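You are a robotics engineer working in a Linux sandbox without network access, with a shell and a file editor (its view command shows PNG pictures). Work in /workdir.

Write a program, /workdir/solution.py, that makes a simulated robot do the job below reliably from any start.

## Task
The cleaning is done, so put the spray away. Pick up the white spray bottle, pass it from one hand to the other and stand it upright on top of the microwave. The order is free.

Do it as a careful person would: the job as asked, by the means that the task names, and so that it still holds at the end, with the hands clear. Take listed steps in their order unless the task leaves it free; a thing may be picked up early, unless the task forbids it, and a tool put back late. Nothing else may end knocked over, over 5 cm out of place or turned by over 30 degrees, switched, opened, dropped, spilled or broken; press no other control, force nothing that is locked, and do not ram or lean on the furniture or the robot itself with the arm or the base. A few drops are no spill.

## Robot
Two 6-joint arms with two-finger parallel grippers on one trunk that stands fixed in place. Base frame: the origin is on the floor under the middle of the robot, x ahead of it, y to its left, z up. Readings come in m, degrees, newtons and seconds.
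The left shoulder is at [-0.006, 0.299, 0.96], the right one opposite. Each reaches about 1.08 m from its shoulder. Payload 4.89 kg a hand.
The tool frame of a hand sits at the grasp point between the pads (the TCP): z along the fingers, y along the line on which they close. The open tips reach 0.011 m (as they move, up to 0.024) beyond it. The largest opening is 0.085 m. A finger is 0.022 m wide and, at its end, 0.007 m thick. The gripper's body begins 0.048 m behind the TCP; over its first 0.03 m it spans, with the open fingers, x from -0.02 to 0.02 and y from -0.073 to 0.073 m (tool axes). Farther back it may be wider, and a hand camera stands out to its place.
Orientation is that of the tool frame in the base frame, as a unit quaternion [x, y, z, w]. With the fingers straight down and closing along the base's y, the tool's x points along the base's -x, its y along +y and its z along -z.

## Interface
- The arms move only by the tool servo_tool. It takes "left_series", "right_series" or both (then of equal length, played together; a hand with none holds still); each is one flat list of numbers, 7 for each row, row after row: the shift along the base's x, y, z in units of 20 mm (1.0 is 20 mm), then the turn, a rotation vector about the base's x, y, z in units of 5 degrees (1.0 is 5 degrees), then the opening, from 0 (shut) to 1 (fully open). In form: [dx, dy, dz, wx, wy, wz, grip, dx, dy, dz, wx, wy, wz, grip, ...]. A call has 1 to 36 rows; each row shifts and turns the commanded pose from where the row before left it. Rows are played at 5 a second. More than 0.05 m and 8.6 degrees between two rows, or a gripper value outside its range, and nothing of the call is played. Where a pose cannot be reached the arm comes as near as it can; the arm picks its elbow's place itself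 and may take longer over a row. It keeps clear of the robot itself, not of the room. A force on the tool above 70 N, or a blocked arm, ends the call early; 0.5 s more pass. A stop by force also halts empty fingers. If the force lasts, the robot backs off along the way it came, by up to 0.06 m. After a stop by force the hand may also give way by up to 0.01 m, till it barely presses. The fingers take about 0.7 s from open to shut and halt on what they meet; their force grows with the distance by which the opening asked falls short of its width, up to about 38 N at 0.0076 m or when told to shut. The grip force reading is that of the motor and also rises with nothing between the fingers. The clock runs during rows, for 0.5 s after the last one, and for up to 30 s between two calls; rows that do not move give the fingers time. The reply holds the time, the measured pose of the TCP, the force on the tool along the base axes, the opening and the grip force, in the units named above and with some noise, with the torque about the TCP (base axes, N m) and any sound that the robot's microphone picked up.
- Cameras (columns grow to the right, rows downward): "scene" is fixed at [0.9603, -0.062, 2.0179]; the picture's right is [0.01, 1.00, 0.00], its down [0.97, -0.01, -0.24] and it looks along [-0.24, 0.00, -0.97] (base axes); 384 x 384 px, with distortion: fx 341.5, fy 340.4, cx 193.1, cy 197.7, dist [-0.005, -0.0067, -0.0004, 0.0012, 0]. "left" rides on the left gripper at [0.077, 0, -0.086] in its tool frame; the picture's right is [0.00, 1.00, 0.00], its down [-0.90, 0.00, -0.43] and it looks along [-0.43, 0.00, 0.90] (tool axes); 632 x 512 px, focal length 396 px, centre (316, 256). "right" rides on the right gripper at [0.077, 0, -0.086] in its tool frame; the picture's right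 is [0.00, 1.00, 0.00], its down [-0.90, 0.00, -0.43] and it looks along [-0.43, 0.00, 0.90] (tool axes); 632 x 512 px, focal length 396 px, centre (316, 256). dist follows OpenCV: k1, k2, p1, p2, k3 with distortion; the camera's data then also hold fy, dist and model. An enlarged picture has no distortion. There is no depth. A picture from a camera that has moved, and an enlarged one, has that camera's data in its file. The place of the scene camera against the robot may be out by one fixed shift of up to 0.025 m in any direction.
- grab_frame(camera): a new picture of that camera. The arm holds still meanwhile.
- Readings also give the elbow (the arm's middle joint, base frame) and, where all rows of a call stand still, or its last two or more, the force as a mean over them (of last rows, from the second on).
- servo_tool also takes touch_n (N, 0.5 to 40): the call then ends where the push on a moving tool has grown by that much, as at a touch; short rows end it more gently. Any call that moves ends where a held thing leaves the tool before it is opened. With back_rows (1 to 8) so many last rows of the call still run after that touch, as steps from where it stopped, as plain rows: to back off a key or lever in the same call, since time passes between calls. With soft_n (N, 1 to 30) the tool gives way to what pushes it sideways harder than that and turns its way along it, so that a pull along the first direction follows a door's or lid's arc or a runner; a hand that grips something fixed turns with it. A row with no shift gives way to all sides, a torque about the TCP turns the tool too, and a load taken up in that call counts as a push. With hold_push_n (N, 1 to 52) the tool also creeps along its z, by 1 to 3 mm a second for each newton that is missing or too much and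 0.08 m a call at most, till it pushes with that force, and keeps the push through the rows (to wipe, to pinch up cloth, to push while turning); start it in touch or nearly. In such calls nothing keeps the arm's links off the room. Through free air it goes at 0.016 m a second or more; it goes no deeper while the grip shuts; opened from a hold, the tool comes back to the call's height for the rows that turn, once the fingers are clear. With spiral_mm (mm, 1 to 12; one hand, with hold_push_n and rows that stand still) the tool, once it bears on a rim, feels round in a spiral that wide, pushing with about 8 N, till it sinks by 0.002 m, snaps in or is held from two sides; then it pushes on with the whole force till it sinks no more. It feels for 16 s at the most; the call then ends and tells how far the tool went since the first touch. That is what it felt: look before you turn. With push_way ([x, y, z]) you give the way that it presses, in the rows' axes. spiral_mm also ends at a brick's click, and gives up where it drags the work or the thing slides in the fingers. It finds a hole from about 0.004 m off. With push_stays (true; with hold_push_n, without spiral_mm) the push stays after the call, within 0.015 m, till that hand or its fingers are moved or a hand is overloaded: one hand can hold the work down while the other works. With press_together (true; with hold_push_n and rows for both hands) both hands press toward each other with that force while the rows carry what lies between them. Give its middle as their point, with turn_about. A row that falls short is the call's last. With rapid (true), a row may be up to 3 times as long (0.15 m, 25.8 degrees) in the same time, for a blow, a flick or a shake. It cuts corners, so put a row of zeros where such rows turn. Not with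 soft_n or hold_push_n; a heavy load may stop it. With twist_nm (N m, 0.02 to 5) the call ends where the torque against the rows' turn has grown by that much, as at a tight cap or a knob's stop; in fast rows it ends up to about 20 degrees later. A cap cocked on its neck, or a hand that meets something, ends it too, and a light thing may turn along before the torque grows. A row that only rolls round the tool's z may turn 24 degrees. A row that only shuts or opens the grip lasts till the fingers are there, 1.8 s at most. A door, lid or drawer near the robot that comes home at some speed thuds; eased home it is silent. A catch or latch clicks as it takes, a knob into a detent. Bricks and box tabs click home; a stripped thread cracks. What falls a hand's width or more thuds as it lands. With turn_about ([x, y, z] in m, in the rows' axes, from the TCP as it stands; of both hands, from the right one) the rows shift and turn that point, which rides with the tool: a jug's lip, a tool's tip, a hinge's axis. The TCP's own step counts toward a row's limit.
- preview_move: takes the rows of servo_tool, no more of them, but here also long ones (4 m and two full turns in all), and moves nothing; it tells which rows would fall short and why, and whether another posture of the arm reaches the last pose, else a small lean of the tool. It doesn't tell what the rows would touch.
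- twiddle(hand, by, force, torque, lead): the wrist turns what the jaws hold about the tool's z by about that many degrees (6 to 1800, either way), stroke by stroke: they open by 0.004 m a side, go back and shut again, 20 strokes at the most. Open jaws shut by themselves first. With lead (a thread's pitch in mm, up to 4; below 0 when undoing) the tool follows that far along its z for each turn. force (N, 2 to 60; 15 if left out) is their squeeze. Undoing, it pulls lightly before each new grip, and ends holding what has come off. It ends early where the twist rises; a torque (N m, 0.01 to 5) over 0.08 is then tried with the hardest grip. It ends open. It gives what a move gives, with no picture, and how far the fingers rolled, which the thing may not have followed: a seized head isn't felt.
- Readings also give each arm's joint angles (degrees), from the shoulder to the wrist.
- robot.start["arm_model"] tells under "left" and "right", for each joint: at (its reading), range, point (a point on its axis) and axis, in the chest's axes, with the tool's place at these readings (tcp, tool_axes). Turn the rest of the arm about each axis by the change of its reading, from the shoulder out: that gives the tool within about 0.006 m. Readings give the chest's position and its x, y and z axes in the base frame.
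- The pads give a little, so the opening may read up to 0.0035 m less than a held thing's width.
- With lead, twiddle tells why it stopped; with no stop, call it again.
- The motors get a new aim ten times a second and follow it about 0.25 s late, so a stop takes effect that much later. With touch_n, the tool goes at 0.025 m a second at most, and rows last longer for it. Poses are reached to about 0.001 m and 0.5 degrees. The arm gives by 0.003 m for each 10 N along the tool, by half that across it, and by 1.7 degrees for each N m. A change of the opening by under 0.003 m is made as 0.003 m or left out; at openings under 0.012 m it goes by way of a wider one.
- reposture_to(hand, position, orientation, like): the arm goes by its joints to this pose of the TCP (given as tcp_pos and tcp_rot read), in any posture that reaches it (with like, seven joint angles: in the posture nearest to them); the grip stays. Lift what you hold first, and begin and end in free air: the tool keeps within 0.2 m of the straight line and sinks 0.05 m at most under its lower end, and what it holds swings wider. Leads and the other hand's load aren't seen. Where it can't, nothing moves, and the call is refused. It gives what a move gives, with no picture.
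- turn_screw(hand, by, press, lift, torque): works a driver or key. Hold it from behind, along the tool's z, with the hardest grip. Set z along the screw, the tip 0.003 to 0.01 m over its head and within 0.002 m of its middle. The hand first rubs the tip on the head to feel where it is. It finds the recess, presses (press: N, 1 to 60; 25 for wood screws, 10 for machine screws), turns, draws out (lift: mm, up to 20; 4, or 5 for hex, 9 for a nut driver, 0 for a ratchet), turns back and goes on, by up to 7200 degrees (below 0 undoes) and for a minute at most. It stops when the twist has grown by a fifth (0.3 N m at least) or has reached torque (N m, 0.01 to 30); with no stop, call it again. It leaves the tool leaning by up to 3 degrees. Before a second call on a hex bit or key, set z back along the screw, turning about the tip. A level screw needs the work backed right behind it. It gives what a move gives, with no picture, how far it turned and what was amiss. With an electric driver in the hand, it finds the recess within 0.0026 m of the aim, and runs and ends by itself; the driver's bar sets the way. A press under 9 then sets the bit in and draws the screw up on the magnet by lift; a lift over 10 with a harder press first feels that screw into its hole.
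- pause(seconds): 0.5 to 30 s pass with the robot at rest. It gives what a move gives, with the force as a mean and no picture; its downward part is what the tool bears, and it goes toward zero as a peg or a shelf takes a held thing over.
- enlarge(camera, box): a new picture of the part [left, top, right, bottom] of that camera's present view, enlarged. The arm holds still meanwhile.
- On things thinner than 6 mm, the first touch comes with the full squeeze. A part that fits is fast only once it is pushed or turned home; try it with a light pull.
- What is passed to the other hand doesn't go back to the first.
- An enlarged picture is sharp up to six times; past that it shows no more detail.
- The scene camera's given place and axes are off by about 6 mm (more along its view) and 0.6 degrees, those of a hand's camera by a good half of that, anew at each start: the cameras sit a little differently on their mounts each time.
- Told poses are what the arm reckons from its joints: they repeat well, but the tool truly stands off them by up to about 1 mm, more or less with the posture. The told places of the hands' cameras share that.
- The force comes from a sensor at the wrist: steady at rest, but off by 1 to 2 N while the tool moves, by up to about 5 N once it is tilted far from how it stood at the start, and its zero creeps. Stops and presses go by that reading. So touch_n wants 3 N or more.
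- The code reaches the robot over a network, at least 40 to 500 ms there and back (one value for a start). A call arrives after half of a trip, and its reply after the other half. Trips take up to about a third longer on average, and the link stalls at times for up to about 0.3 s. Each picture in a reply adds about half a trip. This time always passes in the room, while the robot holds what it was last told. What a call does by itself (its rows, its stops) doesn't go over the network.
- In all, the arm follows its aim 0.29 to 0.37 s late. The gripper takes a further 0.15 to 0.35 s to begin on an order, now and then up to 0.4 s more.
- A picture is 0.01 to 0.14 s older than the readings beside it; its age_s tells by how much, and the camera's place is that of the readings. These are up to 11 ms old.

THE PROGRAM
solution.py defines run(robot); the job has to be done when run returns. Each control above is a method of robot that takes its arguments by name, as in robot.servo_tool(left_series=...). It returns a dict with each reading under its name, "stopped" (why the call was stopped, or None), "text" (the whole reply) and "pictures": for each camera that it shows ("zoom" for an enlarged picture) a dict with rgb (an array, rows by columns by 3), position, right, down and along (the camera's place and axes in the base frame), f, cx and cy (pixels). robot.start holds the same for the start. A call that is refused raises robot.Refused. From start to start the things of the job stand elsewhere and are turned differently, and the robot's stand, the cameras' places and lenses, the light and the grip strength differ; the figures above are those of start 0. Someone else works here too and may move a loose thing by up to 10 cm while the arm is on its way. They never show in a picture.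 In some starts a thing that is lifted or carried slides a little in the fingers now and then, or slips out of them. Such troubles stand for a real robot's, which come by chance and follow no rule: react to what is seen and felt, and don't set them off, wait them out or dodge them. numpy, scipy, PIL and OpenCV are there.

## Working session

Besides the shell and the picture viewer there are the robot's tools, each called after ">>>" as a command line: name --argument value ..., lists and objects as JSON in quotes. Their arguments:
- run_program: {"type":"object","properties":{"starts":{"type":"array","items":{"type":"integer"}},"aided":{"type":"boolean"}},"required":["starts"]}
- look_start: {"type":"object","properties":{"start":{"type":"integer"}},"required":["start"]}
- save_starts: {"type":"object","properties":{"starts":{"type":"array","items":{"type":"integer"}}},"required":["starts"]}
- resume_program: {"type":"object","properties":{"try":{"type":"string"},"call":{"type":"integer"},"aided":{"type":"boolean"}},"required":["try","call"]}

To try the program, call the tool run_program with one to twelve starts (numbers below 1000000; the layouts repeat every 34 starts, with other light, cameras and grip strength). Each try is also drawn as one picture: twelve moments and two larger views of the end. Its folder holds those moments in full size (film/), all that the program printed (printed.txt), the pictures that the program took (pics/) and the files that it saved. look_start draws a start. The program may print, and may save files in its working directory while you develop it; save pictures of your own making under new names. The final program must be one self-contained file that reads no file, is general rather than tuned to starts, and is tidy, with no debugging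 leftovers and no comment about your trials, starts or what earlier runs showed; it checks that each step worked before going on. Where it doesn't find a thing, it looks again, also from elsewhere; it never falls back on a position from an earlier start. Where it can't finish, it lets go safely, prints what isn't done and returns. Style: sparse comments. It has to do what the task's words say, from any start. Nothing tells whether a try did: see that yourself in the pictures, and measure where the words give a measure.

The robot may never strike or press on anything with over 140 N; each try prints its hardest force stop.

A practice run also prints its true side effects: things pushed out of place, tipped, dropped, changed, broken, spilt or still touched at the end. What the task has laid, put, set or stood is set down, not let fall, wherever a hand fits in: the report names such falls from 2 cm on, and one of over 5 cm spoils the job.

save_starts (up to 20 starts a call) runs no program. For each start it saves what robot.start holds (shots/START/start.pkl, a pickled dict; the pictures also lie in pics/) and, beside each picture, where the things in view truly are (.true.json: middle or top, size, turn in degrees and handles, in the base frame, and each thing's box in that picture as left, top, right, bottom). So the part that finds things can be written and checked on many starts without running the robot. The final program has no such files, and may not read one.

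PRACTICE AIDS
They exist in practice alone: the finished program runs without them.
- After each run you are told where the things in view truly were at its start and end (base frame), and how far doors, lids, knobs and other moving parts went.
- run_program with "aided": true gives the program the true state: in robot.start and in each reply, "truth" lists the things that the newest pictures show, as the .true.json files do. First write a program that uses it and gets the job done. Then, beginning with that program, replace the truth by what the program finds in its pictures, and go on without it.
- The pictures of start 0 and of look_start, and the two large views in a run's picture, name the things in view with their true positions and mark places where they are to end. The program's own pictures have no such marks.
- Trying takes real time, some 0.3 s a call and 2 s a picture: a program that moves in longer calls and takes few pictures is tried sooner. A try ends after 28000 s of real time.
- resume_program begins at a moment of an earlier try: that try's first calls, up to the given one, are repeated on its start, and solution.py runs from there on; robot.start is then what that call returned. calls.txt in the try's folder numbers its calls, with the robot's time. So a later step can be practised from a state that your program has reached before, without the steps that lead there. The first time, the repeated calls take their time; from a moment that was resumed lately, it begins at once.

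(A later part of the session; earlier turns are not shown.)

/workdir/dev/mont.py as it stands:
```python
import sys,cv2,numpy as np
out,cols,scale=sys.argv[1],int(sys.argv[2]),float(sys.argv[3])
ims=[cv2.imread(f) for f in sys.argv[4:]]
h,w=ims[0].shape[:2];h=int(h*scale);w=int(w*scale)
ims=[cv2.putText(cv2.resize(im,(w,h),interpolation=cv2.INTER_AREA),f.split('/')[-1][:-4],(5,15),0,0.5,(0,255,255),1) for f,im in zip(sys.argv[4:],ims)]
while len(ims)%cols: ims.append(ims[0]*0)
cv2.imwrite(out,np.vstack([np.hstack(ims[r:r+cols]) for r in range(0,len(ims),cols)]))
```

>>> run_program --starts '[324,325,326,327,328,329,330,331,332,333,334,335]' --aided false

```text
start 324: the program ran to its end; ended at 62 s after 27 calls; force stops 0; side effects: none; picture: runs/018_start324/film.png
truly, at the start (base frame, m): spray bottle middle [0.618, 0.022, 0.895], turned -46.0 degrees; microwave top top [0.815, -0.221, 1.03], turned -135.0 degrees; microwave power dial middle [0.546, -0.197, 0.954], turned to 180.0 degrees (shut 0.0, open 180.0); spray bottle trigger middle [0.592, 0.048, 0.985], turned to -0.0 degrees (shut 0.0, open 20.0)
truly, at the end (base frame, m): spray bottle middle [0.813, -0.226, 1.165], turned -160.0 degrees; microwave top top [0.815, -0.221, 1.03], turned -135.0 degrees; spray bottle trigger middle [0.847, -0.213, 1.255], turned to -0.0 degrees (shut 0.0, open 20.0); microwave power dial middle [0.546, -0.197, 0.954], turned to 180.0 degrees (shut 0.0, open 180.0); microwave timer dial middle [0.546, -0.197, 0.857], turned to 0.0 degrees (shut 0.0, open 300.0); microwave door middle [0.728, -0.054, 0.901], turned to 0.0 degrees (shut 0.0, open 100.0)
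truly, parts that move: microwave power dial turns from 0 (shut) to 180 (open) degrees: 180 at the start, 180 to 180 on the way, 180 at the end; spray bottle trigger turns from 0 (shut) to 20 (open) degrees: -0 at the start, -0 to -0 on the way, -0 at the end; microwave door turns from 0 (shut) to 100 (open) degrees: 0 at the start, 0 to 0 on the way, 0 at the end; microwave timer dial turns from 0 (shut) to 300 (open) degrees: 0 at the start, 0 to 0 on the way, 0 at the end; microwave turntable turns from 0 (shut) to 90 (open) degrees: 0 at the start, 0 to 0 on the way, 0 at the end; lunch box lid turns from 0 (shut) to 105 (open) degrees: -0 at the start, -0 to -0 on the way, -0 at the end
Done: the bottle was passed between the hands and stands on the microwave.

start 325: the program ran to its end; ended at 62 s after 27 calls; force stops 0; side effects: none; picture: runs/018_start325/film.png
truly, at the start (base frame, m): spray bottle middle [0.551, 0.2, 0.895], turned 155.0 degrees; microwave top top [0.85, -0.185, 1.03], turned -135.0 degrees; spray bottle trigger middle [0.584, 0.185, 0.985], turned to -0.0 degrees (shut 0.0, open 20.0); microwave power dial middle [0.581, -0.162, 0.954], turned to 180.0 degrees (shut 0.0, open 180.0)
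truly, at the end (base frame, m): spray bottle middle [0.845, -0.181, 1.165], turned -160.0 degrees; microwave top top [0.85, -0.185, 1.03], turned -135.0 degrees; spray bottle trigger middle [0.88, -0.168, 1.255], turned to -0.0 degrees (shut 0.0, open 20.0); microwave power dial middle [0.581, -0.162, 0.954], turned to 180.0 degrees (shut 0.0, open 180.0); microwave timer dial middle [0.581, -0.162, 0.857], turned to 0.0 degrees (shut 0.0, open 300.0); microwave door middle [0.763, -0.019, 0.901], turned to 0.0 degrees (shut 0.0, open 100.0)
truly, parts that move: spray bottle trigger turns from 0 (shut) to 20 (open) degrees: -0 at the start, -0 to -0 on the way, -0 at the end; microwave power dial turns from 0 (shut) to 180 (open) degrees: 180 at the start, 180 to 180 on the way, 180 at the end; microwave door turns from 0 (shut) to 100 (open) degrees: 0 at the start, 0 to 0 on the way, 0 at the end; lunch box lid turns from 0 (shut) to 105 (open) degrees: -0 at the start, -0 to -0 on the way, -0 at the end; microwave timer dial turns from 0 (shut) to 300 (open) degrees: 0 at the start, 0 to 0 on the way, 0 at the end; microwave turntable turns from 0 (shut) to 90 (open) degrees: 0 at the start, 0 to 0 on the way, 0 at the end
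Done: the bottle was passed between the hands and stands on the microwave.

start 326: the program ran to its end; ended at 58 s after 27 calls; force stops 0; side effects: none; picture: runs/018_start326/film.png
truly, at the start (base frame, m): spray bottle middle [0.648, 0.031, 0.895], turned -137.0 degrees; microwave top top [0.815, -0.221, 1.03], turned -135.0 degrees; microwave power dial middle [0.546, -0.197, 0.954], turned to 180.0 degrees (shut 0.0, open 180.0); spray bottle trigger middle [0.675, 0.056, 0.985], turned to -0.0 degrees (shut 0.0, open 20.0)
truly, at the end (base frame, m): spray bottle middle [0.798, -0.211, 1.165], turned -161.0 degrees; microwave top top [0.815, -0.221, 1.03], turned -135.0 degrees; spray bottle trigger middle [0.833, -0.199, 1.255], turned to -0.0 degrees (shut 0.0, open 20.0); microwave power dial middle [0.546, -0.197, 0.954], turned to 180.0 degrees (shut 0.0, open 180.0); microwave timer dial middle [0.546, -0.197, 0.857], turned to 0.0 degrees (shut 0.0, open 300.0); microwave door middle [0.728, -0.054, 0.901], turned to 0.0 degrees (shut 0.0, open 100.0)
truly, parts that move: microwave power dial turns from 0 (shut) to 180 (open) degrees: 180 at the start, 180 to 180 on the way, 180 at the end; spray bottle trigger turns from 0 (shut) to 20 (open) degrees: -0 at the start, -0 to -0 on the way, -0 at the end; microwave door turns from 0 (shut) to 100 (open) degrees: 0 at the start, 0 to 0 on the way, 0 at the end; microwave timer dial turns from 0 (shut) to 300 (open) degrees: 0 at the start, 0 to 0 on the way, 0 at the end; lunch box lid turns from 0 (shut) to 105 (open) degrees: -0 at the start, -0 to -0 on the way, -0 at the end; microwave turntable turns from 0 (shut) to 90 (open) degrees: 0 at the start,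 0 to 0 on the way, 0 at the end
Done: the bottle was passed between the hands and stands on the microwave.

start 327: the program ran to its end; ended at 57 s after 27 calls; force stops 0; side effects: none; picture: runs/018_start327/film.png
truly, at the start (base frame, m): spray bottle middle [0.665, 0.297, 0.895], turned 160.0 degrees; microwave top top [0.85, -0.185, 1.03], turned -135.0 degrees; microwave power dial middle [0.581, -0.162, 0.954], turned to 180.0 degrees (shut 0.0, open 180.0)
truly, at the end (base frame, m): spray bottle middle [0.888, -0.197, 1.165], turned -160.0 degrees; microwave top top [0.85, -0.185, 1.03], turned -135.0 degrees; spray bottle trigger middle [0.923, -0.185, 1.255], turned to -0.0 degrees (shut 0.0, open 20.0); microwave power dial middle [0.581, -0.162, 0.954], turned to 180.0 degrees (shut 0.0, open 180.0); microwave timer dial middle [0.581, -0.162, 0.857], turned to 0.0 degrees (shut 0.0, open 300.0); microwave door middle [0.763, -0.019, 0.901], turned to 0.0 degrees (shut 0.0, open 100.0)
truly, parts that move: microwave power dial turns from 0 (shut) to 180 (open) degrees: 180 at the start, 180 to 180 on the way, 180 at the end; spray bottle trigger turns from 0 (shut) to 20 (open) degrees: -0 at the start, -0 to -0 on the way, -0 at the end; microwave door turns from 0 (shut) to 100 (open) degrees: 0 at the start, 0 to 0 on the way, 0 at the end; lunch box lid turns from 0 (shut) to 105 (open) degrees: -0 at the start, -0 to -0 on the way, -0 at the end; microwave timer dial turns from 0 (shut) to 300 (open) degrees: 0 at the start, 0 to 0 on the way, 0 at the end; microwave turntable turns from 0 (shut) to 90 (open) degrees: 0 at the start, 0 to 0 on the way, 0 at the end
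Done: the bottle was passed between the hands and stands on the microwave.

start 328: the program ran to its end; ended at 60 s after 27 calls; force stops 0; side effects: none; picture: runs/018_start328/film.png
truly, at the start (base frame, m): spray bottle middle [0.874, 0.128, 0.895], turned -115.0 degrees; microwave top top [0.921, -0.185, 1.03], turned -135.0 degrees
truly, at the end (base frame, m): spray bottle middle [0.897, -0.198, 1.165], turned -160.0 degrees; microwave top top [0.921, -0.185, 1.03], turned -135.0 degrees; spray bottle trigger middle [0.932, -0.185, 1.255], turned to -0.0 degrees (shut 0.0, open 20.0); microwave power dial middle [0.652, -0.162, 0.954], turned to 180.0 degrees (shut 0.0, open 180.0); microwave timer dial middle [0.652, -0.162, 0.857], turned to 0.0 degrees (shut 0.0, open 300.0); microwave door middle [0.834, -0.019, 0.901], turned to 0.0 degrees (shut 0.0, open 100.0)
truly, parts that move: spray bottle trigger turns from 0 (shut) to 20 (open) degrees: -0 at the start, -0 to -0 on the way, -0 at the end; microwave door turns from 0 (shut) to 100 (open) degrees: 0 at the start, 0 to 0 on the way, 0 at the end; microwave power dial turns from 0 (shut) to 180 (open) degrees: 180 at the start, 180 to 180 on the way, 180 at the end; lunch box lid turns from 0 (shut) to 105 (open) degrees: -0 at the start, -0 to -0 on the way, -0 at the end; microwave timer dial turns from 0 (shut) to 300 (open) degrees: 0 at the start, 0 to 0 on the way, 0 at the end
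Done: the bottle was passed between the hands and stands on the microwave.

start 329: the program ran to its end; ended at 61 s after 27 calls; force stops 0; side effects: none; picture: runs/018_start329/film.png
truly, at the start (base frame, m): spray bottle middle [0.492, 0.123, 0.895], turned 42.0 degrees; microwave top top [0.886, -0.15, 1.03], turned -135.0 degrees; spray bottle trigger middle [0.464, 0.098, 0.985], turned to -0.0 degrees (shut 0.0, open 20.0); microwave power dial middle [0.617, -0.127, 0.954], turned to 180.0 degrees (shut 0.0, open 180.0)
truly, at the end (base frame, m): spray bottle middle [0.882, -0.124, 1.165], turned -160.0 degrees; spray bottle trigger middle [0.917, -0.111, 1.255], turned to -0.0 degrees (shut 0.0, open 20.0); microwave power dial middle [0.617, -0.127, 0.954], turned to 180.0 degrees (shut 0.0, open 180.0); microwave timer dial middle [0.617, -0.127, 0.857], turned to 0.0 degrees (shut 0.0, open 300.0); microwave door middle [0.798, 0.016, 0.901], turned to 0.0 degrees (shut 0.0, open 100.0)
truly, parts that move: spray bottle trigger turns from 0 (shut) to 20 (open) degrees: -0 at the start, -0 to -0 on the way, -0 at the end; microwave power dial turns from 0 (shut) to 180 (open) degrees: 180 at the start, 180 to 180 on the way, 180 at the end; microwave door turns from 0 (shut) to 100 (open) degrees: 0 at the start, 0 to 0 on the way, 0 at the end; microwave timer dial turns from 0 (shut) to 300 (open) degrees: 0 at the start, 0 to 0 on the way, 0 at the end; lunch box lid turns from 0 (shut) to 105 (open) degrees: -0 at the start, -0 to -0 on the way, -0 at the end; microwave turntable turns from 0 (shut) to 90 (open) degrees: 0 at the start, 0 to 0 on the way, 0 at the end
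Done: the bottle was passed between the hands and stands on the microwave.

start 330: the program ran to its end; ended at 61 s after 27 calls; force stops 0; side effects: none; picture: runs/018_start330/film.png
truly, at the start (base frame, m): spray bottle middle [0.718, 0.166, 0.895], turned 140.0 degrees; microwave top top [0.886, -0.15, 1.03], turned -135.0 degrees
truly, at the end (base frame, m): spray bottle middle [0.883, -0.148, 1.165], turned -160.0 degrees; microwave top top [0.886, -0.15, 1.03], turned -135.0 degrees; spray bottle trigger middle [0.918, -0.135, 1.255], turned to -0.0 degrees (shut 0.0, open 20.0); microwave power dial middle [0.617, -0.126, 0.954], turned to 180.0 degrees (shut 0.0, open 180.0); microwave timer dial middle [0.617, -0.126, 0.857], turned to 0.0 degrees (shut 0.0, open 300.0); microwave door middle [0.798, 0.017, 0.901], turned to 0.0 degrees (shut 0.0, open 100.0)
truly, parts that move: spray bottle trigger turns from 0 (shut) to 20 (open) degrees: -0 at the start, -0 to -0 on the way, -0 at the end; microwave door turns from 0 (shut) to 100 (open) degrees: 0 at the start, 0 to 0 on the way, 0 at the end; microwave power dial turns from 0 (shut) to 180 (open) degrees: 180 at the start, 180 to 180 on the way, 180 at the end; microwave timer dial turns from 0 (shut) to 300 (open) degrees: 0 at the start, 0 to 0 on the way, 0 at the end; lunch box lid turns from 0 (shut) to 105 (open) degrees: -0 at the start, -0 to -0 on the way, -0 at the end; microwave turntable turns from 0 (shut) to 90 (open) degrees: 0 at the start, 0 to 0 on the way, 0 at the end
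Done: the bottle was passed between the hands and stands on the microwave.

start 331: the program ran to its end; ended at 64 s after 27 calls; force stops 0; side effects: none; picture: runs/018_start331/film.png
truly, at the start (base frame, m): spray bottle middle [0.518, 0.16, 0.895], turned -51.0 degrees; microwave top top [0.85, -0.186, 1.03], turned -135.0 degrees; spray bottle trigger middle [0.495, 0.188, 0.985], turned to -0.0 degrees (shut 0.0, open 20.0); microwave power dial middle [0.581, -0.162, 0.954], turned to 180.0 degrees (shut 0.0, open 180.0)
truly, at the end (base frame, m): spray bottle middle [0.833, -0.198, 1.165], turned -160.0 degrees; microwave top top [0.85, -0.186, 1.03], turned -135.0 degrees; spray bottle trigger middle [0.867, -0.186, 1.255], turned to -0.0 degrees (shut 0.0, open 20.0); microwave power dial middle [0.581, -0.162, 0.954], turned to 180.0 degrees (shut 0.0, open 180.0); microwave timer dial middle [0.581, -0.162, 0.857], turned to 0.0 degrees (shut 0.0, open 300.0); microwave door middle [0.763, -0.019, 0.901], turned to 0.0 degrees (shut 0.0, open 100.0)
truly, parts that move: spray bottle trigger turns from 0 (shut) to 20 (open) degrees: -0 at the start, -0 to -0 on the way, -0 at the end; microwave power dial turns from 0 (shut) to 180 (open) degrees: 180 at the start, 180 to 180 on the way, 180 at the end; microwave door turns from 0 (shut) to 100 (open) degrees: 0 at the start, 0 to 0 on the way, 0 at the end; microwave timer dial turns from 0 (shut) to 300 (open) degrees: 0 at the start, 0 to 0 on the way, 0 at the end; microwave turntable turns from 0 (shut) to 90 (open) degrees: 0 at the start, 0 to 0 on the way, 0 at the end
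Done: the bottle was passed between the hands and stands on the microwave.

start 332: the program ran to its end; ended at 65 s after 27 calls; force stops 0; side effects: none; picture: runs/018_start332/film.png
truly, at the start (base frame, m): spray bottle middle [0.801, 0.109, 0.895], turned 57.0 degrees; microwave top top [0.85, -0.186, 1.03], turned -135.0 degrees; microwave power dial middle [0.581, -0.162, 0.954], turned to 180.0 degrees (shut 0.0, open 180.0)
truly, at the end (base frame, m): spray bottle middle [0.886, -0.194, 1.165], turned -160.0 degrees; microwave top top [0.85, -0.186, 1.03], turned -135.0 degrees; spray bottle trigger middle [0.92, -0.181, 1.255], turned to -0.0 degrees (shut 0.0, open 20.0); microwave power dial middle [0.581, -0.162, 0.954], turned to 180.0 degrees (shut 0.0, open 180.0); microwave timer dial middle [0.581, -0.162, 0.857], turned to 0.0 degrees (shut 0.0, open 300.0); microwave door middle [0.763, -0.019, 0.901], turned to 0.0 degrees (shut 0.0, open 100.0)
truly, parts that move: microwave power dial turns from 0 (shut) to 180 (open) degrees: 180 at the start, 180 to 180 on the way, 180 at the end; spray bottle trigger turns from 0 (shut) to 20 (open) degrees: -0 at the start, -0 to -0 on the way, -0 at the end; microwave door turns from 0 (shut) to 100 (open) degrees: 0 at the start, 0 to 0 on the way, 0 at the end; lunch box lid turns from 0 (shut) to 105 (open) degrees: -0 at the start, -0 to -0 on the way, -0 at the end; microwave turntable turns from 0 (shut) to 90 (open) degrees: 0 at the start, 0 to 0 on the way, 0 at the end; microwave timer dial turns from 0 (shut) to 300 (open) degrees: 0 at the start, 0 to 0 on the way, 0 at the end
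Done: the bottle was passed between the hands and stands on the microwave.

start 333: the program ran to its end; ended at 57 s after 27 calls; force stops 0; side effects: none; picture: runs/018_start333/film.png
truly, at the start (base frame, m): spray bottle middle [0.685, 0.261, 0.895], turned -167.0 degrees; microwave top top [0.85, -0.185, 1.03], turned -135.0 degrees; microwave power dial middle [0.581, -0.162, 0.954], turned to 180.0 degrees (shut 0.0, open 180.0)
truly, at the end (base frame, m): spray bottle middle [0.849, -0.22, 1.165], turned -160.0 degrees; microwave top top [0.85, -0.185, 1.03], turned -135.0 degrees; spray bottle trigger middle [0.884, -0.207, 1.255], turned to -0.0 degrees (shut 0.0, open 20.0); microwave power dial middle [0.581, -0.162, 0.954], turned to 180.0 degrees (shut 0.0, open 180.0); microwave timer dial middle [0.581, -0.162, 0.857], turned to 0.0 degrees (shut 0.0, open 300.0); microwave door middle [0.763, -0.019, 0.901], turned to 0.0 degrees (shut 0.0, open 100.0)
truly, parts that move: microwave power dial turns from 0 (shut) to 180 (open) degrees: 180 at the start, 180 to 180 on the way, 180 at the end; microwave door turns from 0 (shut) to 100 (open) degrees: 0 at the start, 0 to 0 on the way, 0 at the end; lunch box lid turns from 0 (shut) to 105 (open) degrees: -0 at the start, -0 to -0 on the way, -0 at the end; microwave timer dial turns from 0 (shut) to 300 (open) degrees: 0 at the start, 0 to 0 on the way, 0 at the end; spray bottle trigger turns from 0 (shut) to 20 (open) degrees: -0 at the start, -0 to -0 on the way, -0 at the end; microwave turntable turns from 0 (shut) to 90 (open) degrees: 0 at the start, 0 to 0 on the way, 0 at the end
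Done: the bottle was passed between the hands and stands on the microwave.

start 334: the program ran to its end; ended at 64 s after 27 calls; force stops 0; side effects: none; picture: runs/018_start334/film.png
truly, at the start (base frame, m): spray bottle middle [0.683, -0.036, 0.895], turned 82.0 degrees; microwave top top [0.85, -0.256, 1.03], turned -135.0 degrees; microwave power dial middle [0.581, -0.232, 0.954], turned to 180.0 degrees (shut 0.0, open 180.0); spray bottle trigger middle [0.678, -0.072, 0.985], turned to -0.0 degrees (shut 0.0, open 20.0); microwave timer dial middle [0.581, -0.232, 0.857], turned to 0.0 degrees (shut 0.0, open 300.0)
truly, at the end (base frame, m): spray bottle middle [0.837, -0.239, 1.165], turned -161.0 degrees; spray bottle trigger middle [0.871, -0.227, 1.255], turned to -0.0 degrees (shut 0.0, open 20.0); microwave power dial middle [0.581, -0.232, 0.954], turned to 180.0 degrees (shut 0.0, open 180.0); microwave timer dial middle [0.581, -0.232, 0.857], turned to 0.0 degrees (shut 0.0, open 300.0); microwave door middle [0.763, -0.089, 0.901], turned to 0.0 degrees (shut 0.0, open 100.0)
truly, parts that move: microwave power dial turns from 0 (shut) to 180 (open) degrees: 180 at the start, 180 to 180 on the way, 180 at the end; spray bottle trigger turns from 0 (shut) to 20 (open) degrees: -0 at the start, -0 to -0 on the way, -0 at the end; microwave timer dial turns from 0 (shut) to 300 (open) degrees: 0 at the start, 0 to 0 on the way, 0 at the end; microwave door turns from 0 (shut) to 100 (open) degrees: 0 at the start, 0 to 0 on the way, 0 at the end; lunch box lid turns from 0 (shut) to 105 (open) degrees: -0 at the start, -0 to -0 on the way, -0 at the end; microwave turntable turns from 0 (shut) to 90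 (open) degrees: 0 at the start, 0 to 0 on the way, 0 at the end
Done: the bottle was passed between the hands and stands on the microwave.

start 335: the program ran to its end; ended at 68 s after 27 calls; force stops 0; side effects: none; picture: runs/018_start335/film.png
truly, at the start (base frame, m): spray bottle middle [0.706, 0.042, 0.895], turned 128.0 degrees; microwave top top [0.815, -0.221, 1.03], turned -135.0 degrees; microwave power dial middle [0.546, -0.197, 0.954], turned to 180.0 degrees (shut 0.0, open 180.0)
truly, at the end (base frame, m): spray bottle middle [0.82, -0.21, 1.165], turned -160.0 degrees; microwave top top [0.815, -0.221, 1.03], turned -135.0 degrees; spray bottle trigger middle [0.855, -0.197, 1.255], turned to -0.0 degrees (shut 0.0, open 20.0); microwave power dial middle [0.546, -0.197, 0.954], turned to 180.0 degrees (shut 0.0, open 180.0); microwave timer dial middle [0.546, -0.197, 0.857], turned to 0.0 degrees (shut 0.0, open 300.0); microwave door middle [0.728, -0.054, 0.901], turned to 0.0 degrees (shut 0.0, open 100.0)
truly, parts that move: microwave power dial turns from 0 (shut) to 180 (open) degrees: 180 at the start, 180 to 180 on the way, 180 at the end; spray bottle trigger turns from 0 (shut) to 20 (open) degrees: -0 at the start, -0 to -0 on the way, -0 at the end; microwave door turns from 0 (shut) to 100 (open) degrees: 0 at the start, 0 to 0 on the way, 0 at the end; lunch box lid turns from 0 (shut) to 105 (open) degrees: -0 at the start, -0 to -0 on the way, -0 at the end; microwave timer dial turns from 0 (shut) to 300 (open) degrees: 0 at the start, 0 to 0 on the way, 0 at the end; microwave turntable turns from 0 (shut) to 90 (open) degrees: 0 at the start, 0 to 0 on the way, 0 at the end
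Done: the bottle was passed between the hands and stands on the microwave.
```

```bash
cd /workdir; cmp solution.py dev/sol.py && cmp solution.py runs/018_start335/solution.py && echo same; grep -n "open(\|pickle\|truth\|#" solution.py; wc -l solution.py; python3 dev/mont.py /tmp/ends.png 4 0.5 $(for d in runs/018_start*; do ls $d/film/* | tail -1; done)
```

```text
same
20:# ---------------------------------------------------------------- geometry
47:# ---------------------------------------------------------------- the bottle's shape
48:# Bottle frame: origin under the middle of its foot, x along the nozzle, z up.
151:# ---------------------------------------------------------------- pictures
207:# ---------------------------------------------------------------- finding the bottle
352:# ---------------------------------------------------------------- finding the microwave
386:# ---------------------------------------------------------------- the arms
587:# ---------------------------------------------------------------- the job
652:    # -------- looking
689:    # -------- holding
733:            # The collar would hang on a finger that stayed right under it.
746:    # -------- the steps
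869 solution.py
```

View /tmp/ends.png

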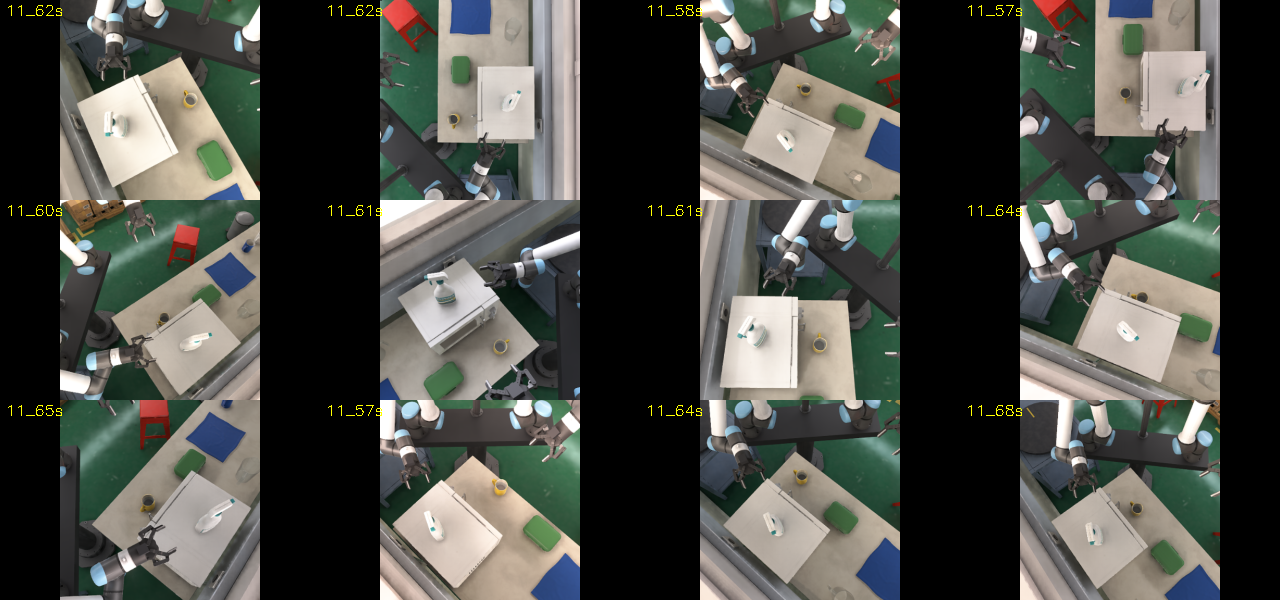

